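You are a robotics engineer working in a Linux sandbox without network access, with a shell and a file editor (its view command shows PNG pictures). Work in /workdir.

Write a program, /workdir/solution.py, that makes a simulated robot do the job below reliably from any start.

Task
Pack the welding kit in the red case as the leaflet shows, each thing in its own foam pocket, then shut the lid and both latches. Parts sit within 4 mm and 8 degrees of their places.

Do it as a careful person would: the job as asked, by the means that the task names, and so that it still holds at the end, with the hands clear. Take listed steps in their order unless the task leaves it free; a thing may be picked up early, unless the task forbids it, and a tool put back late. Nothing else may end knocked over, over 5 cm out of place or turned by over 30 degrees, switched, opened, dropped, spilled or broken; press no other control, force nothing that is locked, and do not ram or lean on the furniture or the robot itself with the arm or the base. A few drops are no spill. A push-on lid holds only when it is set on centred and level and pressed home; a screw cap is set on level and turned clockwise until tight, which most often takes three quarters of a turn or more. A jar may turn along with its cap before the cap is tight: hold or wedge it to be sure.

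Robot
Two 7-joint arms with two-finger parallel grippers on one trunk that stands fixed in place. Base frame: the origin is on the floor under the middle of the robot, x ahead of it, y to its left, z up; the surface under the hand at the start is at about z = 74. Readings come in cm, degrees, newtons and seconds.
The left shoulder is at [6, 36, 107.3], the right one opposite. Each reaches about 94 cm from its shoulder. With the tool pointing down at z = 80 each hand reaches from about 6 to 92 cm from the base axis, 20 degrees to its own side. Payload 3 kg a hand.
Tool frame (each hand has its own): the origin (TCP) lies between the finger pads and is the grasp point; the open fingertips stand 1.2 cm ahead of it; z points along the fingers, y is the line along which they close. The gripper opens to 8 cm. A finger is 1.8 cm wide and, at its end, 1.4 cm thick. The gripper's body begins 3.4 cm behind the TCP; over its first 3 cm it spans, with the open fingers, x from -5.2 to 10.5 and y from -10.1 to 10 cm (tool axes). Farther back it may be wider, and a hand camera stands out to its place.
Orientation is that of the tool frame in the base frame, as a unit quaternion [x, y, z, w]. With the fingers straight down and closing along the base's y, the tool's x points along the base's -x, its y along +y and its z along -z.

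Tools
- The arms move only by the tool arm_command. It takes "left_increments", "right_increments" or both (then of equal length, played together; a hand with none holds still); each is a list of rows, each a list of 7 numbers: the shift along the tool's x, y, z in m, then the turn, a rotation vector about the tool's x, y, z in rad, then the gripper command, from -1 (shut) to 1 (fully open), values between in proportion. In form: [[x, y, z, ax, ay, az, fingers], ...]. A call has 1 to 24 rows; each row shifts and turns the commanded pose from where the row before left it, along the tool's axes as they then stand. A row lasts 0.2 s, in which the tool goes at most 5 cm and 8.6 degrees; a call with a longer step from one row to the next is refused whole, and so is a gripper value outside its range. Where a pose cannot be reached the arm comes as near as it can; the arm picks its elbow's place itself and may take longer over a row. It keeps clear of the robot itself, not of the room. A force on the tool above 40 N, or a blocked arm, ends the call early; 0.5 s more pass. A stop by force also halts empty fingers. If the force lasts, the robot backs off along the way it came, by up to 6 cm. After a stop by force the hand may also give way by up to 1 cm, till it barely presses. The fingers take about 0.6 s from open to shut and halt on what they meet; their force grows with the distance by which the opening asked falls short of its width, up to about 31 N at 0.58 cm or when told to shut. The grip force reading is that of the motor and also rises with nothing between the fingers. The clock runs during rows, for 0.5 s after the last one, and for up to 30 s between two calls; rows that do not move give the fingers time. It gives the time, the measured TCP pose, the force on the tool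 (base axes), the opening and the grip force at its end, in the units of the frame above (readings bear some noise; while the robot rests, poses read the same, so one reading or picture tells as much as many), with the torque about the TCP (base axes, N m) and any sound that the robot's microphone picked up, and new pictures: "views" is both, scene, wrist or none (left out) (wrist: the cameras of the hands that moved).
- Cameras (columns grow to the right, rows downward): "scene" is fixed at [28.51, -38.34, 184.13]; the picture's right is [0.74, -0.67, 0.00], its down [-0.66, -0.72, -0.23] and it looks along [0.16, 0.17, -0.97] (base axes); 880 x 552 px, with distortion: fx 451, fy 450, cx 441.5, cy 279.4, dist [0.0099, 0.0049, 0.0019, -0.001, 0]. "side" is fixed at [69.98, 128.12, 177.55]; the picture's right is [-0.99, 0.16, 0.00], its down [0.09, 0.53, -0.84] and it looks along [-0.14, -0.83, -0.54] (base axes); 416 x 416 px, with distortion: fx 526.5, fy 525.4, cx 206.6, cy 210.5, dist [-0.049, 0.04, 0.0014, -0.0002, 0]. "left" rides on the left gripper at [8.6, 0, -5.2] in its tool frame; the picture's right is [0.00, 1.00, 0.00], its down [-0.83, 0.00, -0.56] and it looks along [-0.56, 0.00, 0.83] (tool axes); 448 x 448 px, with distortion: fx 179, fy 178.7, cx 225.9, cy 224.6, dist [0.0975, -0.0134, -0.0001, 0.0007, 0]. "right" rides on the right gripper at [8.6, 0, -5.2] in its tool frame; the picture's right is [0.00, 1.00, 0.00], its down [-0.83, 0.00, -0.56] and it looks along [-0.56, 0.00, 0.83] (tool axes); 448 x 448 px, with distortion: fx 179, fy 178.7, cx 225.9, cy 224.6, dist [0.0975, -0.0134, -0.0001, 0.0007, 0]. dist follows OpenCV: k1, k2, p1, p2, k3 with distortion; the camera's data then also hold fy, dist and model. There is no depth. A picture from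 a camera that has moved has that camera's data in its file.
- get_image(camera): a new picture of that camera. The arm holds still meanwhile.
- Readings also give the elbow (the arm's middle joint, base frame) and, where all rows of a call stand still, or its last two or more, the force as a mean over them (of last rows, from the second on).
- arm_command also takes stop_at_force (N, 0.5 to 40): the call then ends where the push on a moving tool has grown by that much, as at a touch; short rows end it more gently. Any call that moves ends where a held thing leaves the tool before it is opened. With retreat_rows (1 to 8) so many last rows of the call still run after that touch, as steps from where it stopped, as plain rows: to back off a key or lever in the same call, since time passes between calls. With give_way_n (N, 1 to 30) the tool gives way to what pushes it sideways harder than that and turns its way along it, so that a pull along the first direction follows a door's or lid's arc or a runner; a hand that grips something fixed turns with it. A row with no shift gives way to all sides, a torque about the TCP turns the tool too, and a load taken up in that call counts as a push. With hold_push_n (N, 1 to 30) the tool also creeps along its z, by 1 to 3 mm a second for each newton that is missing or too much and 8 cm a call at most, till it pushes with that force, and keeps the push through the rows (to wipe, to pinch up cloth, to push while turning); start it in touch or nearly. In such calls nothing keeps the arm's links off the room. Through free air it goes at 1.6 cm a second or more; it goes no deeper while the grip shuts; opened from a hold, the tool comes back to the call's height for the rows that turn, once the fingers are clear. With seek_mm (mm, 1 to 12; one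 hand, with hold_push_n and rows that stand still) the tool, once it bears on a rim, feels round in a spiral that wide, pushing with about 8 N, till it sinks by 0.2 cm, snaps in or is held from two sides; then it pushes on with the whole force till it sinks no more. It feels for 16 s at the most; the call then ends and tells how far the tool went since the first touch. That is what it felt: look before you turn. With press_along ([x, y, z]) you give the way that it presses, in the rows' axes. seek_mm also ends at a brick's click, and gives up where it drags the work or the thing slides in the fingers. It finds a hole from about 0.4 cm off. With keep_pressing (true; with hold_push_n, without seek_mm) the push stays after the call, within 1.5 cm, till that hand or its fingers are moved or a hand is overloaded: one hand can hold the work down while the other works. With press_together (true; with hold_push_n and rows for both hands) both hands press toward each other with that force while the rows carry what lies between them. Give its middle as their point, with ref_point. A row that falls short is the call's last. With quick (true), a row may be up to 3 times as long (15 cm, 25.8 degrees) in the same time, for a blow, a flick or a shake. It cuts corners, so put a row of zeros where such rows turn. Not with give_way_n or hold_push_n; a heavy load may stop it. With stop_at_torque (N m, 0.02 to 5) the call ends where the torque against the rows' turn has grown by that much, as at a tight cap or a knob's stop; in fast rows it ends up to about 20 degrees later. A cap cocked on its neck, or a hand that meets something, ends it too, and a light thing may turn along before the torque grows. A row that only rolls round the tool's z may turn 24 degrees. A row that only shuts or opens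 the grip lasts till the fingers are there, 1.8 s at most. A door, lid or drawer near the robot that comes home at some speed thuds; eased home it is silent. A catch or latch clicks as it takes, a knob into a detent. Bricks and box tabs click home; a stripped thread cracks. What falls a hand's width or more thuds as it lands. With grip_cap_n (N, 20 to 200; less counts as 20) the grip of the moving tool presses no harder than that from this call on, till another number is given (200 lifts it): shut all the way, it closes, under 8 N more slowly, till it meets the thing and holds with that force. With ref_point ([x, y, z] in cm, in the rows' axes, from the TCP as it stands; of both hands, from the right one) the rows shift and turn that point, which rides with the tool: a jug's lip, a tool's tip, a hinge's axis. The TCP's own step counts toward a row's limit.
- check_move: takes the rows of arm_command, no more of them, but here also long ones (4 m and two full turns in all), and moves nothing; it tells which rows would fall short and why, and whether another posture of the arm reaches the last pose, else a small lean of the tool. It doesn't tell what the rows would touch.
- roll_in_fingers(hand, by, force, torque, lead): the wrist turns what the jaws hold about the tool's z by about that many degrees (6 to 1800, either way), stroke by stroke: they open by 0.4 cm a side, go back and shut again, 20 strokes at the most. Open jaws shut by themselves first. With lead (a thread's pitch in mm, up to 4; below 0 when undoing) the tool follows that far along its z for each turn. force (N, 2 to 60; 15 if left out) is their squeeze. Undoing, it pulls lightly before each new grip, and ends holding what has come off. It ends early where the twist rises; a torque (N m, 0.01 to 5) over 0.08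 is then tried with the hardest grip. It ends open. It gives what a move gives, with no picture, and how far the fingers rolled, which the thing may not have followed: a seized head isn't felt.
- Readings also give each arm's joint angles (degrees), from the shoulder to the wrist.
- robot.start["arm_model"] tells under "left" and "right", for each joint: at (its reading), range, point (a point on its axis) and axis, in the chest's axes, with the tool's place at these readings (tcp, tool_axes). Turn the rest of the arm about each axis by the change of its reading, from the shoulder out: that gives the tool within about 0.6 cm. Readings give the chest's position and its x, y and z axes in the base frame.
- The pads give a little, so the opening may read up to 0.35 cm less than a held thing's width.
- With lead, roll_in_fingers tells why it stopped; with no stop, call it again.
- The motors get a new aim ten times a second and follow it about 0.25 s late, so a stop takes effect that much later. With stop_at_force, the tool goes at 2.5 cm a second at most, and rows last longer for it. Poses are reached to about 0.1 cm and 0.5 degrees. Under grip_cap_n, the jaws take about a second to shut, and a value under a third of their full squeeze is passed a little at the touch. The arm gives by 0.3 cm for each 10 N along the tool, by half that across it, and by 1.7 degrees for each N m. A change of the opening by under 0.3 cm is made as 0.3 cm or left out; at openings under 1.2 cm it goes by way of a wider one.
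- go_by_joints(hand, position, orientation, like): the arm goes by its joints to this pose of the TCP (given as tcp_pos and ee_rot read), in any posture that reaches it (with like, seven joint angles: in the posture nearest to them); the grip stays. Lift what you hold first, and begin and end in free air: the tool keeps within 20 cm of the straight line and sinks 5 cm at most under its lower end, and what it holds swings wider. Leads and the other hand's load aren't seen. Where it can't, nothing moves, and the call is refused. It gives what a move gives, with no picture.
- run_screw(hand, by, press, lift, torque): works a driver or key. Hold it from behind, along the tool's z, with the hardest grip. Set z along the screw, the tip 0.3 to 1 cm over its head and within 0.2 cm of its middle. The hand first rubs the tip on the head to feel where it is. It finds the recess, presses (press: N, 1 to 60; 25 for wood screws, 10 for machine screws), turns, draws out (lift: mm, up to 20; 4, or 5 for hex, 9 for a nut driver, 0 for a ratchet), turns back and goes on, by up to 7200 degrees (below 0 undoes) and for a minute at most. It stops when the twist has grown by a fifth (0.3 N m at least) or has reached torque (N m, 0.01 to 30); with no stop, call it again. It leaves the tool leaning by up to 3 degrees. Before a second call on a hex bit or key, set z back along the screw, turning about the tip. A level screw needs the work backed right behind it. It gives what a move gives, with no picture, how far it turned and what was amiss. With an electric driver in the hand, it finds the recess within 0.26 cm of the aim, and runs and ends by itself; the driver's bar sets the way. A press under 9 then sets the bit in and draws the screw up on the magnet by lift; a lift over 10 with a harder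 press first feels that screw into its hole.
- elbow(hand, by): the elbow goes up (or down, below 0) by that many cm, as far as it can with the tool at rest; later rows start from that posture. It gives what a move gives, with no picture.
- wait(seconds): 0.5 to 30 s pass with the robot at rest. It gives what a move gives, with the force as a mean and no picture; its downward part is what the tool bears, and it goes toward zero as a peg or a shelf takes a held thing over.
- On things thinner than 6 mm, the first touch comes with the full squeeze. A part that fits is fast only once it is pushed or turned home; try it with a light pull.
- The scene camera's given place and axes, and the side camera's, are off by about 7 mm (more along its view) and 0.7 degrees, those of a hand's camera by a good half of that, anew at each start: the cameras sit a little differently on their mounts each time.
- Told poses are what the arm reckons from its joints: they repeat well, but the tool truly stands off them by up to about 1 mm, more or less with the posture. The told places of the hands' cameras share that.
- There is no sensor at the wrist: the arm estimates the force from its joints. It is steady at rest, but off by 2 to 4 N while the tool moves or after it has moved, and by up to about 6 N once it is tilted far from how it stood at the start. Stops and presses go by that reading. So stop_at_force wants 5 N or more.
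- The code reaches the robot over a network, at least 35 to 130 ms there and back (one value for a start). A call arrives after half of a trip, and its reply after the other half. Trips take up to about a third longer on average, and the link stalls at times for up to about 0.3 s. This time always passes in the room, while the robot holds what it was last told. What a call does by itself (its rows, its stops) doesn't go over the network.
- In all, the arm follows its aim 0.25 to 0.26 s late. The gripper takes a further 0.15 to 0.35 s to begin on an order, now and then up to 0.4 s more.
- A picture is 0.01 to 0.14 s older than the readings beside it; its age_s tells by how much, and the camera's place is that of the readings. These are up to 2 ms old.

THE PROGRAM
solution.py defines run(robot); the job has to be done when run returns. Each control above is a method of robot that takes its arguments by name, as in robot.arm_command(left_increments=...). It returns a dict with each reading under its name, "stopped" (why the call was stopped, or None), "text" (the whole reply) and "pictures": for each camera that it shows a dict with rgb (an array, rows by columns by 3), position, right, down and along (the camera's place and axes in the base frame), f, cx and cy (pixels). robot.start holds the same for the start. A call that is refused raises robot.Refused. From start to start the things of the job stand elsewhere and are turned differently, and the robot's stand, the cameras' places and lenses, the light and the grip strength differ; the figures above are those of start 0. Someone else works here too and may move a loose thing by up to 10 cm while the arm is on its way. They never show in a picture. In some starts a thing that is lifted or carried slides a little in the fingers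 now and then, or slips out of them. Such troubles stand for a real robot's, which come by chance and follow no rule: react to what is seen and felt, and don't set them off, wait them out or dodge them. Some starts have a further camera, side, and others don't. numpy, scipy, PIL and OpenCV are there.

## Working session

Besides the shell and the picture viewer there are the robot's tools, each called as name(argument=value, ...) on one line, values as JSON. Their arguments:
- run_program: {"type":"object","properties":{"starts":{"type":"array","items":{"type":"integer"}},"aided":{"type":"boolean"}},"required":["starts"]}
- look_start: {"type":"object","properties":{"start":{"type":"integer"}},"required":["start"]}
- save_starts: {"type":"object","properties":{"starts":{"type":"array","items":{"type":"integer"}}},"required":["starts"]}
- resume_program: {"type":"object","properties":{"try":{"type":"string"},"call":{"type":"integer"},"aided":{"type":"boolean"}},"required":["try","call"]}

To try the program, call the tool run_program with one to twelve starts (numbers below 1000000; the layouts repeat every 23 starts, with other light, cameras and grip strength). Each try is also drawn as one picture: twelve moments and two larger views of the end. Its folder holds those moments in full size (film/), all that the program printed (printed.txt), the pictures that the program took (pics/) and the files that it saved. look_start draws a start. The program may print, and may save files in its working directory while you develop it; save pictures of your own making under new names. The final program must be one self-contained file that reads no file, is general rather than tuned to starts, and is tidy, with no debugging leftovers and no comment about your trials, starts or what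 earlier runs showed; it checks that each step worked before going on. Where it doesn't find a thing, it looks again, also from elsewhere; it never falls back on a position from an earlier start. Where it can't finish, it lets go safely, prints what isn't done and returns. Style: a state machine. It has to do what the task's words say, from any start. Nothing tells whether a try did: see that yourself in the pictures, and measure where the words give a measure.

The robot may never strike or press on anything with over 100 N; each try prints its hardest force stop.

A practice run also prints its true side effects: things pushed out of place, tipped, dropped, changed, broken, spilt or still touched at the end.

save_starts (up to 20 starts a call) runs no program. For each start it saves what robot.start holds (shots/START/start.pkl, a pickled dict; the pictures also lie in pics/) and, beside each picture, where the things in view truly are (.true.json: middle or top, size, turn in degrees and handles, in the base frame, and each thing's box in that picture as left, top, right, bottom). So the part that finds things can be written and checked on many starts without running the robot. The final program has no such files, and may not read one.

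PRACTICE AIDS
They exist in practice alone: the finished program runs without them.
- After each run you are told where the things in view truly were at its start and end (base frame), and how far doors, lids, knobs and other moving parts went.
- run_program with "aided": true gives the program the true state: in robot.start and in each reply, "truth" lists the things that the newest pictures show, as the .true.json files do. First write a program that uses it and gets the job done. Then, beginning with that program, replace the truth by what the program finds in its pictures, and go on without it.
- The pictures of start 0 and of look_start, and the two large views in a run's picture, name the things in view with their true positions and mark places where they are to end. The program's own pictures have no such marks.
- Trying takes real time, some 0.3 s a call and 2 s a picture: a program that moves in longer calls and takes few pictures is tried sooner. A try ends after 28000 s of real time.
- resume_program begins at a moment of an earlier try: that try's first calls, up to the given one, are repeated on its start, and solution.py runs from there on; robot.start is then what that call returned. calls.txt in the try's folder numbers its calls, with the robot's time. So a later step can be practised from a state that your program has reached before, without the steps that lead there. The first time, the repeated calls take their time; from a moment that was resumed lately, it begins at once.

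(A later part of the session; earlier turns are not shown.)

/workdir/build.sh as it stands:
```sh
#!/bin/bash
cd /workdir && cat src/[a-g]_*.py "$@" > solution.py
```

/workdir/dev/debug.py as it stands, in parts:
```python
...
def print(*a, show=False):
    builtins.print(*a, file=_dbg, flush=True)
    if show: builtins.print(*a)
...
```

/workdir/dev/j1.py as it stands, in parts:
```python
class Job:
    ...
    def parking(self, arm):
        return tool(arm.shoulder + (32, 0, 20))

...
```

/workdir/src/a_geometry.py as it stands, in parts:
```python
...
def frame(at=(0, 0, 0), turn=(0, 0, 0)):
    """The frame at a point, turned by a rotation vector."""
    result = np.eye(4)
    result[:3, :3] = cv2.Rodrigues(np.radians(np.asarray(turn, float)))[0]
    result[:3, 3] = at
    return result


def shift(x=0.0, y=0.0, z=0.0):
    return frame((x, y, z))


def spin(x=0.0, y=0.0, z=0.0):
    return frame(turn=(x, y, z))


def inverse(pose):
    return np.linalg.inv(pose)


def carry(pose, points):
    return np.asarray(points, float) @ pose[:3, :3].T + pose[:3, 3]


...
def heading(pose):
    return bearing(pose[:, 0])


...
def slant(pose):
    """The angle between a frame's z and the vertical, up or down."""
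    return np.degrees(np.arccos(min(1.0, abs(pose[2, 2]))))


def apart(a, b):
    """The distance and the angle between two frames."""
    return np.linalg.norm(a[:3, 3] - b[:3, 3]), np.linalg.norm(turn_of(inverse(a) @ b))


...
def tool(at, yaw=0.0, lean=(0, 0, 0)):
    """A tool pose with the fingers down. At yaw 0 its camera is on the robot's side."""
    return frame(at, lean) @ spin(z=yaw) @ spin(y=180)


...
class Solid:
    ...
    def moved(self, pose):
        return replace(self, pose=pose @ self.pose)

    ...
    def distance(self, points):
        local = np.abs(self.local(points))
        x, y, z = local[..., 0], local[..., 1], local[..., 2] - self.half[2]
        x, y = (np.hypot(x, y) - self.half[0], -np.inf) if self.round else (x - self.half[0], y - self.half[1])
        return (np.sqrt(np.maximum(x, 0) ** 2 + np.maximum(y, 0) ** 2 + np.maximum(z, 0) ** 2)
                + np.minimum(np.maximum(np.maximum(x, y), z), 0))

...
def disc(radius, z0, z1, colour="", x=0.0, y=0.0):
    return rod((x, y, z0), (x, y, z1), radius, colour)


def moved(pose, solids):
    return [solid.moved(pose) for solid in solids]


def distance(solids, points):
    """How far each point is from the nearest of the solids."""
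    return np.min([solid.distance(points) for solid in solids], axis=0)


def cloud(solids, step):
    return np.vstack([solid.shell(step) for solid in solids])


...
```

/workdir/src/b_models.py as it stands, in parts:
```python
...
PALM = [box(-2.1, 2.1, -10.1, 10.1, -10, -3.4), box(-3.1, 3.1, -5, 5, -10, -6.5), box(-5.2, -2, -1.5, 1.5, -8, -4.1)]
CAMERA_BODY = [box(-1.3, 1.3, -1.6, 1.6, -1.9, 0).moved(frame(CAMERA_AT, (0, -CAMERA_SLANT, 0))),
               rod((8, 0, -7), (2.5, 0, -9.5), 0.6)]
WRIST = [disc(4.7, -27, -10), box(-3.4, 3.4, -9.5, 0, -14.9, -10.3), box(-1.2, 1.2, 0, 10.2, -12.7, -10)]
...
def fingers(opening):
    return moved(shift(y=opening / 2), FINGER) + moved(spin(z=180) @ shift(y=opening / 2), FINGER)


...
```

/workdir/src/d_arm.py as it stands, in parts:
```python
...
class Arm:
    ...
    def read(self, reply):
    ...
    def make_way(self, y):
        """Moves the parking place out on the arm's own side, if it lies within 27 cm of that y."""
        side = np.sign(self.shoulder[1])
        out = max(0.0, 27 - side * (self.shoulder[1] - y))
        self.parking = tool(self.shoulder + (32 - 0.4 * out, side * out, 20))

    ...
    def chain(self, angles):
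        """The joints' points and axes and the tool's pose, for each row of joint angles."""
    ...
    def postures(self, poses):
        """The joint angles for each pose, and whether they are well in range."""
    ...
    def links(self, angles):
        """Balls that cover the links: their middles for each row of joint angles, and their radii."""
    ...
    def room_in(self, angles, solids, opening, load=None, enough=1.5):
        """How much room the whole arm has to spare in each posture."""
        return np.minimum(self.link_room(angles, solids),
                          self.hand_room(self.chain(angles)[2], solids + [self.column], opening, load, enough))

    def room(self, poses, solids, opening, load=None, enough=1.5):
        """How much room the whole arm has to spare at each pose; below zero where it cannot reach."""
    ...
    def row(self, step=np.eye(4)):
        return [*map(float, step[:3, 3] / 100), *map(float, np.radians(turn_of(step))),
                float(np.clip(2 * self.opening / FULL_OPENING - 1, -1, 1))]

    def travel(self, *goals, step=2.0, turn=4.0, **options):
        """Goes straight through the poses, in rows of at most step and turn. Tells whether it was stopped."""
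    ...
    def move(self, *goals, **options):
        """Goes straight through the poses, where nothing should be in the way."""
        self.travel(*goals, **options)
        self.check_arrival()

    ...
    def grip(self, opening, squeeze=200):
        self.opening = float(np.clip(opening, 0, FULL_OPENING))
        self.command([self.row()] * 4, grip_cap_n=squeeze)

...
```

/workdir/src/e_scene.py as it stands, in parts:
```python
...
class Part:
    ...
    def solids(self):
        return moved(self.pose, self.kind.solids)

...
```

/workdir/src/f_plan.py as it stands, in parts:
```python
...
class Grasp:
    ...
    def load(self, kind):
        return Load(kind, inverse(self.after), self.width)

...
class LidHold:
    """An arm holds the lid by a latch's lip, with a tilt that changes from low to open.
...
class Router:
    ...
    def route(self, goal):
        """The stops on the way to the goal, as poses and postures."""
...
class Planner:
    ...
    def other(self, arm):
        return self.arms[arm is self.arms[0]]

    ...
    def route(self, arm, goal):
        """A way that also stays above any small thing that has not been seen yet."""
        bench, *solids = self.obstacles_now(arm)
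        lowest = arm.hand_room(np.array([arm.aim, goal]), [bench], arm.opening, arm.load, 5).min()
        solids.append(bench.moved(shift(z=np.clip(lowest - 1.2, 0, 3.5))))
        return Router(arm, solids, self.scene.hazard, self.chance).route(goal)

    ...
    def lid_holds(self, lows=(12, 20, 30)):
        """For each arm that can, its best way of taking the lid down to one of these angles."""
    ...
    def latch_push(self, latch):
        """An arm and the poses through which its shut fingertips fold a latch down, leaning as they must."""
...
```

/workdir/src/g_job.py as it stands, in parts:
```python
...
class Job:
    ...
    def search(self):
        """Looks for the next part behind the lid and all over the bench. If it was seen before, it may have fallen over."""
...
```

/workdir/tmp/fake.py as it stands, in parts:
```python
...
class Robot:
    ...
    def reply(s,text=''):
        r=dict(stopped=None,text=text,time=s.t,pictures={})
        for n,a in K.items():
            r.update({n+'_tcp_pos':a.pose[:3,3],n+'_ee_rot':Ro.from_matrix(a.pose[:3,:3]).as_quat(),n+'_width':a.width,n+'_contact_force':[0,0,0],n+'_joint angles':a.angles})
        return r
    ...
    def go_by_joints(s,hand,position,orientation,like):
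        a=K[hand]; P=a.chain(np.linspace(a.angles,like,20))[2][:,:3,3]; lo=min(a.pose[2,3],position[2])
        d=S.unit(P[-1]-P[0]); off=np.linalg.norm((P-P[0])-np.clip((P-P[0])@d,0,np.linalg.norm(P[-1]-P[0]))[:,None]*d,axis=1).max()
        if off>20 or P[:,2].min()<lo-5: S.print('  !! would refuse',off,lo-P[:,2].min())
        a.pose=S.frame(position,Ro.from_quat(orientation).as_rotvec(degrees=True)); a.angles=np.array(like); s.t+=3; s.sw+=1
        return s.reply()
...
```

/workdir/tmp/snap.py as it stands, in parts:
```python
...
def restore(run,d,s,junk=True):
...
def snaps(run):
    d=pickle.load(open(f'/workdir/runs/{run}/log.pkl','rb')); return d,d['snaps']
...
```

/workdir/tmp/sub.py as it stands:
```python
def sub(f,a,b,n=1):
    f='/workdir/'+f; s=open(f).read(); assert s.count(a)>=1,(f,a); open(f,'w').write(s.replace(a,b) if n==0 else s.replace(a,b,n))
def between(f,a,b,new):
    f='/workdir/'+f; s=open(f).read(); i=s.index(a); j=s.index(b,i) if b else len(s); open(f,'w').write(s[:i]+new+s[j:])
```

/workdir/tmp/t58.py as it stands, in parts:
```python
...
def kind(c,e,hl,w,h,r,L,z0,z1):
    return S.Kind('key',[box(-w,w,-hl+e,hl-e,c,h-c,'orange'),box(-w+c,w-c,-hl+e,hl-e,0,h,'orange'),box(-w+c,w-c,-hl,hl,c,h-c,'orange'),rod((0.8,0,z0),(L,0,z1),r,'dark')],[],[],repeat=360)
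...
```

View /workdir/runs/029_start66/film/11_1611s.png

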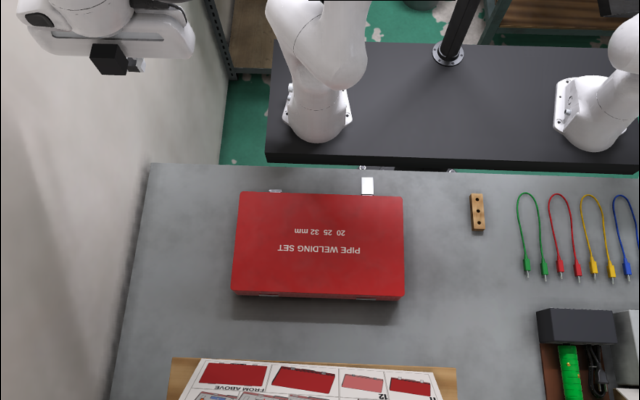

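```bash
cd /workdir/tmp && cat > t86.py <<'E'
from snap import *
np.set_printoptions(suppress=True,precision=1,linewidth=170)
run='029_start66'; d,ss=snaps(run)
for s in ss[-6:]:
    print(s['state'],s['call'],[(p[:3,3],round(S.slant(p)),q.round()) for p,q,w in s['arms']])
sc,arms,pl=restore(run,d,ss[-6])
R,L=arms
for a in arms: a.pose=a.aim=a.parking; a.angles=a.postures([a.parking])[0][0]; a.width=a.opening=0
print('park',R.parking[:3,3],R.angles,L.parking[:3,3])
for latch in S.LATCHES:
    arm,arc=pl.latch_push(latch); print(latch,arm.side,[ (p[:3,3],round(S.slant(p))) for p in arc[::3]], arm.postures(arc)[0][0], S.heading(arc[0]))
    for p,q in pl.route(arm,arc[0]): print('   ',p[:3,3],round(S.slant(p)),q.round(),arm.room_in(q[None],pl.other(arm).solids(),0,None,20).round(1))
E
python t86.py; grep -n "Refus\|refus" ../runs/029_start66/calls.txt | head; sed -n 790,800p ../runs/029_start66/calls.txt
```

```text
RECOVER 797 [(array([ 27.8, -61.4, 127.3]), 0, array([-50., -38.,   0., 125.,   0.,  93., -50.])), (array([ 26.8, -22.7,  83.2]), 15, array([ 69.,  32.,   4., 113., -29.,  35.,  96.]))]
RECOVER 803 [(array([ 27.8, -61.4, 127.3]), 0, array([-49., -38.,  -0., 124.,  -0.,  94., -49.])), (array([ 27.3, -23.3, 101.4]), 16, array([ 67.,  16.,   7., 108., -21.,  55.,  87.]))]
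RECOVER 812 [(array([ 27.8, -61.5, 127.3]), 0, array([-52., -38.,   2., 124.,   1.,  94., -51.])), (array([ 26.6, -23.6,  88.5]), 15, array([ 64.,  26.,   9., 113., -30.,  38., -42.]))]
RECOVER 819 [(array([ 27.8, -61.4, 127.3]), 0, array([-50., -38.,   0., 124.,   0.,  94., -50.])), (array([ 25.9, -22.8,  83.7]), 16, array([ 77.,  30.,  -4., 116., -26.,  30.,  94.]))]
RECOVER 829 [(array([ 27.8, -61.5, 127.2]), 0, array([-47., -38.,  -1., 125.,  -1.,  94., -49.])), (array([ 25.6, -22.9,  84. ]), 16, array([ 74.,  30.,  -1., 116., -27.,  30., -85.]))]
RECOVER 837 [(array([ 27.8, -61.4, 127.3]), 0, array([-45., -38.,  -3., 125.,  -2.,  94., -48.])), (array([ 26.2, -23.1,  84.8]), 15, array([ 75.,  30.,  -2., 114., -24.,  33.,  94.]))]
park [ 28.  -61.  127.3] [-48.7 -38.5   0.  124.6  -0.   93.9 -48.7] [ 38.   36.  127.3]
-11.0 right [(array([ 27.2, -44.5,  83.1]), 34), (array([ 26.2, -44.5,  80.9]), 34), (array([ 26.5, -44.5,  79.7]), 33), (array([ 26.9, -44.5,  78.7]), 36)] [-33.2  -4.9  -0.5 168.3  29.9  47.9 -42.3] 167.0366584981017
    [ 35.5 -56.1 102.8] 21 [-41. -22.  -0. 146.  15.  71. -46.] [16.5]
    [ 27.2 -44.5  83.1] 34 [-33.  -5.  -0. 168.  30.  48. -42.] [3.8]
11.0 left [(array([ 25.9, -23.1,  82.4]), 15), (array([ 24.8, -23.2,  79.9]), 15), (array([ 25.3, -23.2,  78.5]), 15), (array([ 26.4, -23.1,  77.6]), 15)] [ 76.3  32.6  -3.3 112.8 -24.   32.7  93.8] -179.77707507216954
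    [ 50.1  18.7 117.3] 7 [ 25. -16.  -1. 122.  -8.  74.  31.] [20.]
    [ 46.8  -5.7 101.8] 13 [ 51.   8.  -2. 117. -16.  53.  63.] [20.]
    [ 25.9 -23.1  82.4] 15 [ 76.  33.  -3. 113. -24.  33.  94.] [1.9]
790 1519.8 s arm_command
791 1522.6 s arm_command
792 1524.7 s go_by_joints
793 1526.1 s go_by_joints
794 1527.8 s go_by_joints
795 1529.4 s go_by_joints
796 1534.8 s arm_command
797 1536.6 s arm_command
798 1538.4 s arm_command
799 1540.2 s arm_command
800 1541.2 s go_by_joints
```

```bash
cd /workdir/tmp && cat > t87.py <<'E'
from snap import *
np.set_printoptions(suppress=True,precision=1,linewidth=190)
run='029_start66'; d,ss=snaps(run)
def show(L,R,q,qr,tag):
    m,r=L.links(q[None]); mr,rr=R.links(qr[None]); pv=L.chain(q[None])[0][0]; tool=L.chain(q[None])[2][0]
    col=R.column.distance(m[0])-r
    D=np.linalg.norm(m[0][:,None]-mr[0],axis=-1)-r[:,None]-rr
    i,j=np.unravel_index(D.argmin(),D.shape)
    sh=R.shoulder
    hand=S.carry(tool,S.cloud(S.PALM+S.CAMERA_BODY+S.WRIST,1))
    print(tag,'col',col[:4],'ball',i,j,round(D.min(),1),'hand-col',R.column.distance(hand).min().round(1),'wrist-sh',np.linalg.norm(pv[5]-sh).round(1),'j7-sh',np.linalg.norm(pv[6]-sh).round(1), 'tcp',tool[:3,3])
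for s in ss[-6:]:
    sc,(R,L),pl=restore(run,d,s); show(L,R,L.angles,R.angles,'stop')
d2=pickle.load(open('/workdir/runs/028_start20/log.pkl','rb'))
import re
for pose,q,ok,t in d2['checks']:
    m=re.search(r'short by ([\d.]+) cm',t)
    if ok and pose[2,3]<85 and (m and float(m.group(1))<3 or not m and L.room([pose],R.solids(),0,enough=20)[0]<1.5): show(L,R,q,R.angles,('F'+m.group(1) if m else 'ok')+(' body' if 'body' in t else ''))
E
python t87.py
```

```text
stop col [10.4  7.7 11.3 14.2] ball 2 10 14.5 hand-col 3.3 wrist-sh 27.7 j7-sh 26.8 tcp [ 26.8 -22.6  83.2]
stop col [10.1  6.1 12.4 18.8] ball 1 10 6.9 hand-col 3.4 wrist-sh 29.6 j7-sh 22.9 tcp [ 27.4 -23.3 101.5]
stop col [10.   7.3 11.5 15.1] ball 1 10 12.0 hand-col 3.2 wrist-sh 27.0 j7-sh 23.9 tcp [ 26.7 -23.5  88.4]
stop col [10.4  8.  11.5 14.1] ball 2 10 14.2 hand-col 2.1 wrist-sh 27.6 j7-sh 26.0 tcp [ 25.9 -22.8  83.7]
stop col [10.5  8.2 11.8 14.5] ball 2 10 14.7 hand-col 3.5 wrist-sh 27.7 j7-sh 25.7 tcp [ 25.7 -22.9  84.1]
stop col [ 9.8  7.  10.7 13.7] ball 2 10 13.7 hand-col 2.7 wrist-sh 26.9 j7-sh 25.4 tcp [ 26.3 -23.1  84.8]
ok col [ 6.6  2.6  6.6 10.3] ball 2 10 9.6 hand-col -0.1 wrist-sh 24.2 j7-sh 24.0 tcp [ 20. -24.  82.]
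ok col [ 6.6  2.6  6.6 10.3] ball 2 10 9.6 hand-col -1.3 wrist-sh 24.3 j7-sh 24.0 tcp [ 20. -24.  82.]
ok col [ 7.9  3.   6.7 10.5] ball 2 10 10.7 hand-col 1.1 wrist-sh 25.5 j7-sh 25.8 tcp [ 23. -24.  82.]
ok col [ 7.9  3.1  6.7 10.5] ball 2 10 10.7 hand-col 0.4 wrist-sh 25.6 j7-sh 25.8 tcp [ 23. -24.  82.]
F1.2 body col [ 1.4 -4.4 -0.5  4.1] ball 2 10 7.1 hand-col -4.6 wrist-sh 19.4 j7-sh 23.1 tcp [ 23. -33.  82.]
F2.4 body col [ 1.4 -4.4 -0.5  4.1] ball 2 10 7.1 hand-col -4.1 wrist-sh 19.4 j7-sh 23.1 tcp [ 23. -33.  82.]
ok col [ 3.5 -2.9  0.4  4.8] ball 2 10 8.8 hand-col -1.6 wrist-sh 21.4 j7-sh 25.3 tcp [ 26. -33.  82.]
ok col [ 3.5 -2.8  0.4  4.8] ball 2 10 8.8 hand-col -1.1 wrist-sh 21.5 j7-sh 25.4 tcp [ 26. -33.  82.]
ok col [ 5.7 -0.9  1.6  5.7] ball 2 10 10.7 hand-col 1.3 wrist-sh 23.6 j7-sh 27.8 tcp [ 29. -33.  82.]
ok col [ 5.7 -0.9  1.6  5.7] ball 2 10 10.7 hand-col 1.9 wrist-sh 23.6 j7-sh 27.8 tcp [ 29. -33.  82.]
ok col [8.  1.2 3.  6.8] ball 3 10 12.6 hand-col 4.3 wrist-sh 25.9 j7-sh 30.3 tcp [ 32. -33.  82.]
ok col [8.  1.2 3.  6.9] ball 3 10 12.6 hand-col 4.9 wrist-sh 25.9 j7-sh 30.3 tcp [ 32. -33.  82.]
```

```bash
cd /workdir && cat > dev/k10.py <<'E'
def script(job):
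    r = job.robot; R, L = job.arms
    for arm in job.arms: arm.move(shift(z=max(0.0, 122 - arm.aim[2, 3])) @ arm.aim, arm.parking, step=4)
    R.make_way(-34.05); R.move(R.parking, step=4)
    L.move(tool((45, -5, 104)), step=4); L.grip(0)
    def check(arm, pose):
        return r.check_move(**{arm.side + '_increments': [arm.row(inverse(arm.aim) @ pose)]})['text'].replace('\n', ' ')[:150]
    def joints(arm, pose):
        q = arm.postures([pose])[0][0]
        try:
            arm.read(r.go_by_joints(hand=arm.side, position=pose[:3, 3].tolist(), like=q.tolist(), orientation=Rotation.from_matrix(pose[:3, :3]).as_quat().tolist()))
            arm.aim = pose; return 'ok ' + str(apart(arm.pose, pose)) + str(arm.angles)
        except r.Refused as e: return 'REFUSED ' + str(e)[:250]
    home = L.aim
    for lean, yaw in ((-15, 0), (-4, 0), (3, 0), (10, 0), (-15, 180), (-4, 180)):
        pose = shift(25.9, -23.1, 82.4) @ spin(y=lean) @ tool((0, 0, 0), yaw)
        print('==', lean, yaw, L.postures([pose]), L.room([pose], R.solids(), 0, enough=20).round(1))
        if not L.postures([pose])[1][0]: continue
        print('  pre', joints(L, shift(20, 18, 20) @ pose))
        print('  check', check(L, pose))
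        t = joints(L, pose); print('  joints', t)
        if not t.startswith('ok'):
            L.travel(pose, step=1.6, turn=5); print('  rows', apart(L.pose, pose), L.angles, L.reply['text'][:500].replace('\n', ' | '))
        low = shift(-1.1, 0, -2.0) @ pose
        print('  check low', check(L, low))
        L.travel(low, step=0.4); print('  low', apart(L.pose, low), L.angles, L.reply['text'][:200].replace('\n', ' | '))
        L.aim = L.pose
        L.travel(shift(20, 18, 20) @ pose, step=4)
E
./build.sh dev/debug.py dev/k10.py
```

```text
(no output)
```

run_program(starts=[20], aided=true)

```text
start 20: the program ran to its end; ended at 57 s after 41 calls; force stops 0; side effects: none; picture: runs/030_start20/film.png
truly, at the start (base frame, cm): finished welder with tied flex middle [37.6, -69.6, 76.9], turned 180.0 degrees; small cup die middle [39.1, -9.3, 75.5], turned 16.0 degrees; small nose die middle [39.8, 11.0, 75.7], turned 77.0 degrees; medium cup die middle [62.6, -18.2, 75.6], turned 80.0 degrees; medium nose die middle [33.3, -4.0, 75.8], turned -79.0 degrees; large cup die middle [43.0, -0.8, 75.7], turned 146.0 degrees; large nose die middle [21.5, 4.3, 75.9], turned 72.0 degrees; die bolt middle [27.2, -11.1, 75.6], turned -123.0 degrees; die bolt middle [24.3, -36.0, 75.6], turned -66.0 degrees; die bolt middle [28.2, -1.3, 75.6], turned 139.0 degrees; white trial coupler middle [22.9, -15.1, 75.7], turned -114.0 degrees; white trial coupler middle [56.0, 0.7, 75.7], turned -25.0 degrees; blue stand foot middle [67.1, -3.5, 75.1], turned -113.0 degrees; blue stand foot middle [62.5, -27.5, 75.1], turned -148.0 degrees; yellow tape measure middle [23.5, -50.1, 75.3], turned 8.0 degrees; pipe marker middle [66.5, -46.4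, 74.7], turned -20.0 degrees
truly, at the end (base frame, cm): finished welder with tied flex middle [37.6, -69.6, 76.9], turned 180.0 degrees; small cup die middle [39.1, -9.3, 75.5], turned 16.0 degrees; small nose die middle [39.8, 11.0, 75.7], turned 77.0 degrees; medium cup die middle [62.6, -18.2, 75.6], turned 80.0 degrees; medium nose die middle [33.3, -4.0, 75.8], turned -79.0 degrees; large cup die middle [43.0, -0.8, 75.7], turned 146.0 degrees; large nose die middle [21.5, 4.3, 75.9], turned 72.0 degrees; die bolt middle [27.2, -11.1, 75.6], turned -123.0 degrees; die bolt middle [24.3, -36.0, 75.6], turned -66.0 degrees; die bolt middle [28.2, -1.3, 75.6], turned 139.0 degrees; white trial coupler middle [22.9, -15.1, 75.7], turned -114.0 degrees; white trial coupler middle [56.0, 0.7, 75.7], turned -25.0 degrees; blue stand foot middle [67.1, -3.5, 75.1], turned -113.0 degrees; blue stand foot middle [62.5, -27.5, 75.1], turned -148.0 degrees; yellow tape measure middle [23.5, -50.1, 75.3], turned 8.0 degrees; pipe marker middle [66.5, -46.4, 74.7], turned -20.0 degrees
```

```bash
cd /workdir && cut -c1-420 runs/030_start20/debug.txt
```

```text
== -15 0 (array([[ 76.26,  32.62,  -3.28, 112.9 , -24.02,  32.5 ,  93.64]]), array([ True])) [1.9]
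  pre ok (np.float64(0.024494897427838874), np.float64(0.17569341666090715))[ 47.    2.9   1.  125.2 -16.4  43.   59.1]
  check every row is in reach
  joints ok (np.float64(0.04123105625618219), np.float64(0.1756934166609079))[ 75.7  32.6  -2.7 112.9 -24.3  32.7  93.8]
  check low every row is in reach
  low (np.float64(0.04358898943540784), np.float64(0.18163192989191762)) [ 76.8  34.7  -3.  112.8 -25.   30.8  95.8] time: 17.1 | left_tcp_pos: [24.83, -23.11, 80.37] | left_ee_rot: [0.0, 0.992, 0.0, 0.129] | left_contact_force: [-1.5, -0.6, 0.5] | left_ft_torque: [-0.02, -0.3, 0.1] | left_width: 0.0 | left_gripper_force: 25.2 | 
== -4 0 (array([[ 72.73,  32.93,  -0.85, 111.53,  -5.96,  34.45,  76.86]]), array([ True])) [3.]
  pre ok (np.float64(0.05477225575052452), np.float64(0.19127242877077036))[ 53.5   5.8  -7.2 119.3  -2.6  52.2  48. ]
  check every row is in reach
  joints ok (np.float64(0.03162277660167862), np.float64(0.2863457706278347))[ 71.1  33.    0.8 111.4  -7.6  34.8  78.2]
  check low every row is in reach
  low (np.float64(0.05196152422706419), np.float64(0.16264620835272087)) [ 72.   34.9   0.8 111.8  -8.   32.3  79.5] time: 24.0 | left_tcp_pos: [24.75, -23.11, 80.39] | left_ee_rot: [-0.001, 0.999, -0.001, 0.035] | left_contact_force: [-2.3, 0.7, 1.9] | left_ft_torque: [-0.17, -0.23, 0.14] | left_width: 0.0 | left_gripper_force
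== 3 0 (array([[ 70.44,  33.56,   0.55, 109.71,   4.09,  37.78,  67.61]]), array([ True])) [3.5]
  pre ok (np.float64(0.02449489742783706), np.float64(0.2899285792603774))[ 49.5   8.1  -4.3 115.    3.   59.2  43.7]
  check every row is in reach
  joints ok (np.float64(0.0707106781186648), np.float64(0.35816663228069895))[ 69.9  33.7   1.1 109.5   3.1  38.1  68.4]
  check low every row is in reach
  low (np.float64(0.04690415759823481), np.float64(0.2899285792603774)) [ 70.6  35.4   1.4 110.1   3.2  35.6  69.2] time: 30.8 | left_tcp_pos: [24.77, -23.08, 80.43] | left_ee_rot: [-0.001, 1.0, 0.002, -0.025] | left_contact_force: [-0.9, -0.4, 0.2] | left_ft_torque: [0.06, -0.1, -0.03] | left_width: 0.0 | left_gripper_force: 
== 10 0 (array([[ 68.25,  34.57,   1.58, 107.3 ,  12.59,  42.34,  59.91]]), array([ True])) [3.7]
  pre ok (np.float64(0.031622776601685366), np.float64(0.2874053358576288))[ 42.1  10.7   1.8 110.5   7.2  66.1  40.4]
  check every row is in reach
  joints ok (np.float64(0.12328828005938842), np.float64(0.2494127577175161))[ 67.4  34.7   2.4 107.3  12.   42.3  60. ]
  check low every row is in reach
  low (np.float64(0.0538516480713462), np.float64(0.16286236751029043)) [ 68.1  36.4   2.8 107.8  12.1  40.   60.7] time: 37.5 | left_tcp_pos: [24.83, -23.06, 80.42] | left_ee_rot: [0.001, 0.996, 0.001, -0.087] | left_contact_force: [-1.1, 0.5, -0.8] | left_ft_torque: [-0.04, -0.25, 0.08] | left_width: 0.0 | left_gripper_force
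== -15 180 (array([[ 76.23,  32.62,  -3.27, 112.89, -23.91,  32.51, -86.47]]), array([ True])) [2.3]
  pre ok (np.float64(0.024494897427831258), np.float64(0.3098587827995162))[  41.8    2.8    6.3  125.4  -17.1   42.7 -120.1]
  check every row is in reach
  joints ok (np.float64(0.0591607978309952), np.float64(0.36853216720535203))[ 73.8  32.6  -0.8 112.6 -26.   33.4 -85. ]
  check low every row is in reach
  low (np.float64(0.07280109889279704), np.float64(0.26499759587280625)) [ 74.8  34.7  -1.  112.6 -27.   31.6 -83. ] time: 48.0 | left_tcp_pos: [24.84, -23.09, 80.46] | left_ee_rot: [0.992, 0.001, 0.13, -0.002] | left_contact_force: [-1.1, -0.4, -0.3] | left_ft_torque: [-0.19, -0.08, 0.03] | left_width: 0.0 | left_gripper_force
== -4 180 (array([[  72.7 ,   32.93,   -0.84,  111.5 ,   -5.87,   34.49, -103.23]]), array([ True])) [4.5]
  pre ok (np.float64(0.04582575694956498), np.float64(0.24459976425535931))[  49.4    5.8   -3.   119.3   -3.1   52.4 -131.6]
  check every row is in reach
  joints ok (np.float64(0.059160797830994004), np.float64(0.36826639550241536))[  72.2   33.    -0.3  111.4   -6.    34.7 -103.1]
  check low every row is in reach
  low (np.float64(0.048989794855659616), np.float64(0.34996594121392277)) [  72.9   34.9   -0.1  111.8   -6.5   32.4 -101.7] time: 55.0 | left_tcp_pos: [24.76, -23.08, 80.42] | left_ee_rot: [0.999, 0.001, 0.032, 0.0] | left_contact_force: [-1.7, 0.2, -0.3] | left_ft_torque: [-0.15, -0.24, 0.16] | left_width: 0.0 | left_gripper_force: 2
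mounts [(array([0., 0., 0.]), array([0., 0., 0.])), (array([0., 0., 0.]), array([0., 0., 0.]))]
```

run_program(starts=[66], aided=true)

```text
start 66: the program ran to its end; ended at 61 s after 41 calls; force stops 0; side effects: none; picture: runs/031_start66/film.png
truly, at the start (base frame, cm): finished welder with tied flex middle [37.6, -69.6, 76.9], turned 180.0 degrees; small cup die middle [39.1, -9.3, 75.5], turned 16.0 degrees; small nose die middle [39.8, 11.0, 75.7], turned 77.0 degrees; medium cup die middle [62.6, -18.2, 75.6], turned 80.0 degrees; medium nose die middle [33.3, -4.0, 75.8], turned -79.0 degrees; large cup die middle [43.0, -0.8, 75.7], turned 146.0 degrees; large nose die middle [21.5, 4.3, 75.9], turned 72.0 degrees; die bolt middle [27.2, -11.1, 75.6], turned -123.0 degrees; die bolt middle [24.3, -36.0, 75.6], turned -66.0 degrees; die bolt middle [28.2, -1.3, 75.6], turned 139.0 degrees; white trial coupler middle [22.9, -15.1, 75.7], turned -114.0 degrees; white trial coupler middle [56.0, 0.7, 75.7], turned -25.0 degrees; blue stand foot middle [67.1, -3.5, 75.1], turned -113.0 degrees; blue stand foot middle [62.5, -27.5, 75.1], turned -148.0 degrees; yellow tape measure middle [23.5, -50.1, 75.3], turned 8.0 degrees; pipe marker middle [66.5, -46.4, 74.7], turned -20.0 degrees
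truly, at the end (base frame, cm): finished welder with tied flex middle [37.6, -69.6, 76.9], turned 180.0 degrees; small cup die middle [39.1, -9.3, 75.5], turned 16.0 degrees; small nose die middle [39.8, 11.0, 75.7], turned 77.0 degrees; medium cup die middle [62.6, -18.2, 75.6], turned 80.0 degrees; medium nose die middle [33.3, -4.0, 75.8], turned -79.0 degrees; large cup die middle [43.0, -0.8, 75.7], turned 146.0 degrees; large nose die middle [21.5, 4.3, 75.9], turned 72.0 degrees; die bolt middle [27.2, -11.1, 75.6], turned -123.0 degrees; die bolt middle [24.3, -36.0, 75.6], turned -66.0 degrees; die bolt middle [28.2, -1.3, 75.6], turned 139.0 degrees; white trial coupler middle [22.9, -15.1, 75.7], turned -114.0 degrees; white trial coupler middle [56.0, 0.7, 75.7], turned -25.0 degrees; blue stand foot middle [67.1, -3.5, 75.1], turned -113.0 degrees; blue stand foot middle [62.5, -27.5, 75.1], turned -148.0 degrees; yellow tape measure middle [23.5, -50.1, 75.3], turned 8.0 degrees; pipe marker middle [66.5, -46.4, 74.7], turned -20.0 degrees
```

```bash
cd /workdir && cut -c1-260 runs/031_start66/debug.txt | head -24; sed -n '/SHUT/,$p' runs/027_start66/debug.txt | cut -c1-330 | head -12
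```

```text
== -15 0 (array([[ 76.25,  32.6 ,  -3.27, 112.9 , -23.98,  32.52,  93.64]]), array([ True])) [1.9]
  pre ok (np.float64(0.04690415759823519), np.float64(0.26337571464214055))[ 45.    3.    3.1 125.1 -16.9  43.1  59.5]
  check every row is in reach
  joints ok (np.float64(0.08366600265341384), np.float64(0.2618172657621041))[ 75.9  32.6  -2.9 112.9 -24.4  32.7  94.1]
  check low every row is in reach
  low (np.float64(0.05196152422706829), np.float64(0.23896699961714687)) [ 76.9  34.7  -3.2 112.7 -25.   30.9  95.9] time: 20.6 | left_tcp_pos: [24.85, -23.11, 80.41] | left_ee_rot: [-0.002, 0.992, 0.0, 0.13] | left_contact_force: [1.7, 0.2, 2.7] | left_ft_tor
== -4 0 (array([[ 72.71,  32.9 ,  -0.85, 111.52,  -5.93,  34.48,  76.87]]), array([ True])) [3.]
  pre ok (np.float64(0.05385164807135082), np.float64(0.3484464544236432))[ 53.7   5.5  -7.3 119.7  -2.8  51.8  47.9]
  check every row is in reach
  joints ok (np.float64(0.04690415759823329), np.float64(0.4954869452969397))[ 72.5  32.9  -0.5 111.3  -6.7  34.9  77.5]
  check low every row is in reach
  low (np.float64(0.051961524227061455), np.float64(0.2914382979664168)) [ 73.4  34.9  -0.5 111.7  -7.   32.5  78.8] time: 27.4 | left_tcp_pos: [24.75, -23.11, 80.41] | left_ee_rot: [0.001, 0.999, 0.001, 0.037] | left_contact_force: [2.2, -0.3, 0.2] | left_ft_
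== 3 0 (array([[ 70.43,  33.54,   0.56, 109.7 ,   4.11,  37.81,  67.63]]), array([ True])) [3.4]
  pre ok (np.float64(0.07874007874011621), np.float64(0.2899285792603774))[ 44.3   7.9   1.1 115.3   2.4  58.7  43.9]
  check every row is in reach
  joints ok (np.float64(0.08062257748298532), np.float64(0.02129054689724712))[ 69.7  33.6   1.4 109.7   3.4  37.8  68.2]
  check low every row is in reach
  low (np.float64(0.04123105625617099), np.float64(0.09322058716925734)) [ 70.4  35.5   1.6 110.1   3.4  35.4  69. ] time: 34.3 | left_tcp_pos: [24.78, -23.13, 80.42] | left_ee_rot: [0.0, 1.0, 0.0, -0.027] | left_contact_force: [0.5, 0.2, -0.1] | left_ft_torqu
== 10 0 (array([[ 68.24,  34.55,   1.58, 107.29,  12.6 ,  42.38,  59.94]]), array([ True])) [3.8]
  pre ok (np.float64(0.036055512754640355), np.float64(0.20781042981403372))[ 43.3  10.8   0.6 110.4   7.3  66.1  40.6]
  check every row is in reach
  joints ok (np.float64(0.02236067977499345), np.float64(0.2567761629790237))[ 67.3  34.6   2.5 107.1  11.7  42.7  60.7]
  check low every row is in reach
  low (np.float64(0.017320508075683277), np.float64(0.1157043646448382)) [ 67.9  36.4   3.  107.8  11.9  39.9  60.9] time: 41.0 | left_tcp_pos: [24.81, -23.11, 80.41] | left_ee_rot: [0.0, 0.996, 0.001, -0.087] | left_contact_force: [1.4, -1.2, 1.5] | left_ft_t
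[1484s cpu165 call774] SHUT 
   #140 case 0.69 n773 d[ 0.05 -0.03  0.  ] r[-0.   0.  -0.1] z76.18 t0
      call789 arm_command [] stopped in row 15 (left hand): the force on the tool changed by as much as was asked; the commanded pose now lies on the row's line, as far along as the tool got
   gap -0.08260160887103041
[1526s cpu166 call791] LATCH 
      call799 arm_command ['heard: click'] None
[1557s cpu174 call801] LATCH 
LATCH: it found no way there; nothing moved
[1566s cpu174 call807] RECOVER 
[1570s cpu174 call809] LATCH 
LATCH: it found no way there; nothing moved
[1575s cpu175 call813] RECOVER 
```

```bash
cd /workdir && ./build.sh dev/debug.py && cd tmp && cat > t88.py <<'E'
from snap import *
np.set_printoptions(suppress=True,precision=1,linewidth=190)
run='029_start66'; d,ss=snaps(run)
for s in ss[-6:]:
    sc,(R,L),pl=restore(run,d,s)
    pv,ax,_=R.chain(R.angles[None]); a=ax[0,1]; lp,la,tool=L.chain(L.angles[None]); lp,la,tool=lp[0],la[0],tool[0]
    m,r=L.links(L.angles[None]); out=[]
    for k in (-6,6,):
        p=R.shoulder+k*a; loc=S.carry(S.inverse(tool),p)
        out.append(f"k{k} balls{(np.linalg.norm(m[0]-p,axis=1)-r)[:3]} wrist{[round(float(x.distance(loc)),1) for x in S.WRIST]} palm{min(x.distance(loc) for x in S.PALM):.1f} in tool{loc}")
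    print(a,out[int(a[0]>0)])
E
python t88.py
```

```text
[0.8 0.6 0. ] k6 balls[16.1 14.4 17.5] wrist[8.6, 14.0, 19.4] palm19.0 in tool[  9.6  -9.3 -27.5]
[0.8 0.7 0. ] k6 balls[18.6 15.1 22. ] wrist[12.4, 11.4, 16.0] palm12.2 in tool[ 14.8  -8.4 -10.3]
[0.8 0.6 0. ] k6 balls[15.4 13.4 18.3] wrist[9.2, 12.8, 15.9] palm16.3 in tool[-13.9  -0.1 -22.2]
[0.8 0.6 0. ] k6 balls[16.2 14.9 17.9] wrist[8.6, 12.6, 18.7] palm17.6 in tool[  8.2 -10.5 -26.5]
[0.7 0.7 0. ] k6 balls[16.2 14.9 18. ] wrist[8.8, 16.0, 15.1] palm17.2 in tool[ -8.5  10.4 -25.9]
[0.7 0.7 0. ] k6 balls[15.2 13.3 16.8] wrist[8.6, 12.5, 17.9] palm17.4 in tool[  9.8  -9.  -25.7]
```

```bash
cd /workdir/tmp && cat > ed4.py <<'E'
from sub import *
between('src/d_arm.py','    def solids(self','    # Moves','''    def solids(self, pose=None):
        """The arm as an obstacle, where it is or with its tool at a pose."""
        angles = self.angles[None] if pose is None else self.postures([pose])[0]
        (middles,), radii = self.links(angles)
        balls = [*zip(middles, radii), *((self.shoulder + aside * self.chain(angles)[1][0, 1], 8.3) for aside in (-6, 6))]
        hand = PALM + CAMERA_BODY + WRIST + fingers(self.width)
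        hand += moved(self.load.pose, self.load.kind.solids) if self.load else []
        return (moved(self.pose if pose is None else pose, hand) + [self.column]
                + [disc(radius + 1, -radius, radius).moved(frame(middle)) for middle, radius in balls])

''')
E
python ed4.py; cd ..; ./build.sh dev/debug.py; cd tmp; cat >> t86.py <<'E'
for s in ss[-6:]:
    sc,(R,L),pl=restore(run,d,s); print(L.room_in(L.angles[None],R.solids(),0,None,20))
sc,(R,L),pl=restore(run,d,ss[-6])
for h in pl.lid_holds((0,))+pl.lid_holds(): print(h.arm.side,h.latch,h.tilts,h.low,h.arm.room([h.pose(sc.case,h.low)],pl.other(h.arm).solids(pl.other(h.arm).parking),3,enough=20))
E
python t86.py | tail -n 20; cat allfeas.sh
```

```text
RECOVER 812 [(array([ 27.8, -61.5, 127.3]), 0, array([-52., -38.,   2., 124.,   1.,  94., -51.])), (array([ 26.6, -23.6,  88.5]), 15, array([ 64.,  26.,   9., 113., -30.,  38., -42.]))]
RECOVER 819 [(array([ 27.8, -61.4, 127.3]), 0, array([-50., -38.,   0., 124.,   0.,  94., -50.])), (array([ 25.9, -22.8,  83.7]), 16, array([ 77.,  30.,  -4., 116., -26.,  30.,  94.]))]
RECOVER 829 [(array([ 27.8, -61.5, 127.2]), 0, array([-47., -38.,  -1., 125.,  -1.,  94., -49.])), (array([ 25.6, -22.9,  84. ]), 16, array([ 74.,  30.,  -1., 116., -27.,  30., -85.]))]
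RECOVER 837 [(array([ 27.8, -61.4, 127.3]), 0, array([-45., -38.,  -3., 125.,  -2.,  94., -48.])), (array([ 26.2, -23.1,  84.8]), 15, array([ 75.,  30.,  -2., 114., -24.,  33.,  94.]))]
park [ 28.  -61.  127.3] [-48.7 -38.5   0.  124.6  -0.   93.9 -48.7] [ 38.   36.  127.3]
-11.0 right [(array([ 27.2, -44.5,  83.1]), 34), (array([ 26.2, -44.5,  80.9]), 34), (array([ 26.5, -44.5,  79.7]), 33), (array([ 26.9, -44.5,  78.7]), 36)] [-33.2  -4.9  -0.5 168.3  29.9  47.9 -42.3] 167.0366584981017
    [ 35.5 -56.1 102.8] 21 [-41. -22.  -0. 146.  15.  71. -46.] [16.5]
    [ 27.2 -44.5  83.1] 34 [-33.  -5.  -0. 168.  30.  48. -42.] [3.8]
11.0 left [(array([ 26. , -23.1,  82.6]), 9), (array([ 25. , -23.2,  80.1]), 4), (array([ 25.5, -23.2,  78.7]), 4), (array([ 26.5, -23.1,  77.7]), 9)] [ 74.3  32.6  -2.  112.3 -13.9  33.3  84.4] -179.77785403953672
    [ 49.8  18.  117.3] 4 [ 25. -16.  -1. 121.  -5.  74.  28.] [20.]
    [ 46.1  -6.1 101.8] 8 [ 50.   8.  -1. 117.  -9.  54.  56.] [19.9]
    [ 26.  -23.1  82.6] 9 [ 74.  33.  -2. 112. -14.  33.  84.] [0.1]
[-1.]
[-1.1]
[-1.3]
[-1.1]
[-1.1]
[-1.4]
right -11.0 (30, -10) 20 [5.6]
left 11.0 (0, -25) 20 [0.5]
cd /workdir; (OMP_NUM_THREADS=1 timeout 570 python3 tmp/feas.py 0 1 2 3 4 5 6 7 8 9 10 11 > tmp/f1.txt 2>&1 & OMP_NUM_THREADS=1 timeout 570 python3 tmp/feas.py 12 13 14 15 16 17 18 19 20 21 22 > tmp/f2.txt 2>&1; wait); cat tmp/f1.txt tmp/f2.txt 
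```

```bash
cd /workdir/tmp && sed -i 's/\[1\]\[0, 1\], 8.3)/[1][0, 1], 7.7)/' ../src/d_arm.py && cd .. && ./build.sh dev/debug.py && cd tmp && cat >> t86.py <<'E'
for t in (0,-15,15,30):
    h=S.LidHold(L,11.,(t,-25),0); print(t,[L.room([h.pose(sc.case,a)],R.solids(R.parking),5,enough=20).round(1)[0] for a in (0,10,20,40)],L.postures([h.pose(sc.case,0)]))
E
python t86.py | tail -n 18
```

```text
    [ 27.2 -44.5  83.1] 34 [-33.  -5.  -0. 168.  30.  48. -42.] [3.8]
11.0 left [(array([ 26. , -23.1,  82.6]), 9), (array([ 25. , -23.2,  80.1]), 4), (array([ 25.4, -23.2,  78.6]), 9), (array([ 26.5, -23.1,  77.7]), 9)] [ 74.3  32.6  -2.  112.3 -13.9  33.3  84.4] -179.77785403953672
    [ 49.8  18.  117.3] 4 [ 25. -16.  -1. 121.  -5.  74.  28.] [20.]
    [ 46.1  -6.1 101.8] 8 [ 50.   8.  -1. 117.  -9.  54.  56.] [20.]
    [ 26.  -23.1  82.6] 9 [ 74.  33.  -2. 112. -14.  33.  84.] [0.7]
[-0.4]
[-0.5]
[-0.7]
[-0.5]
[-0.5]
[-0.8]
left 11.0 (0, -25) 0 [0.7]
right -11.0 (30, -10) 20 [5.6]
left 11.0 (0, -25) 12 [0.8]
0 [np.float64(0.7), np.float64(0.8), np.float64(1.1), np.float64(3.1)] (array([[ 72.1,  37.6,  -0. , 110. ,  -0. ,  32.3,  72.3]]), array([ True]))
-15 [np.float64(-1.9), np.float64(-1.5), np.float64(-0.4), np.float64(3.4)] (array([[ 77.5,  37.3,  -4.2, 111.8, -25.1,  29.2,  96.3]]), array([ True]))
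15 [np.float64(-0.1), np.float64(0.5), np.float64(1.6), np.float64(5.1)] (array([[ 67.2,  39.7,   2.6, 104.9,  18.5,  42.3,  54.9]]), array([ True]))
30 [np.float64(2.8), np.float64(3.6), np.float64(3.9), np.float64(7.3)] (array([[62.7, 43.6,  3.6, 97.9, 30.3, 55.7, 44.6]]), array([ True]))
```

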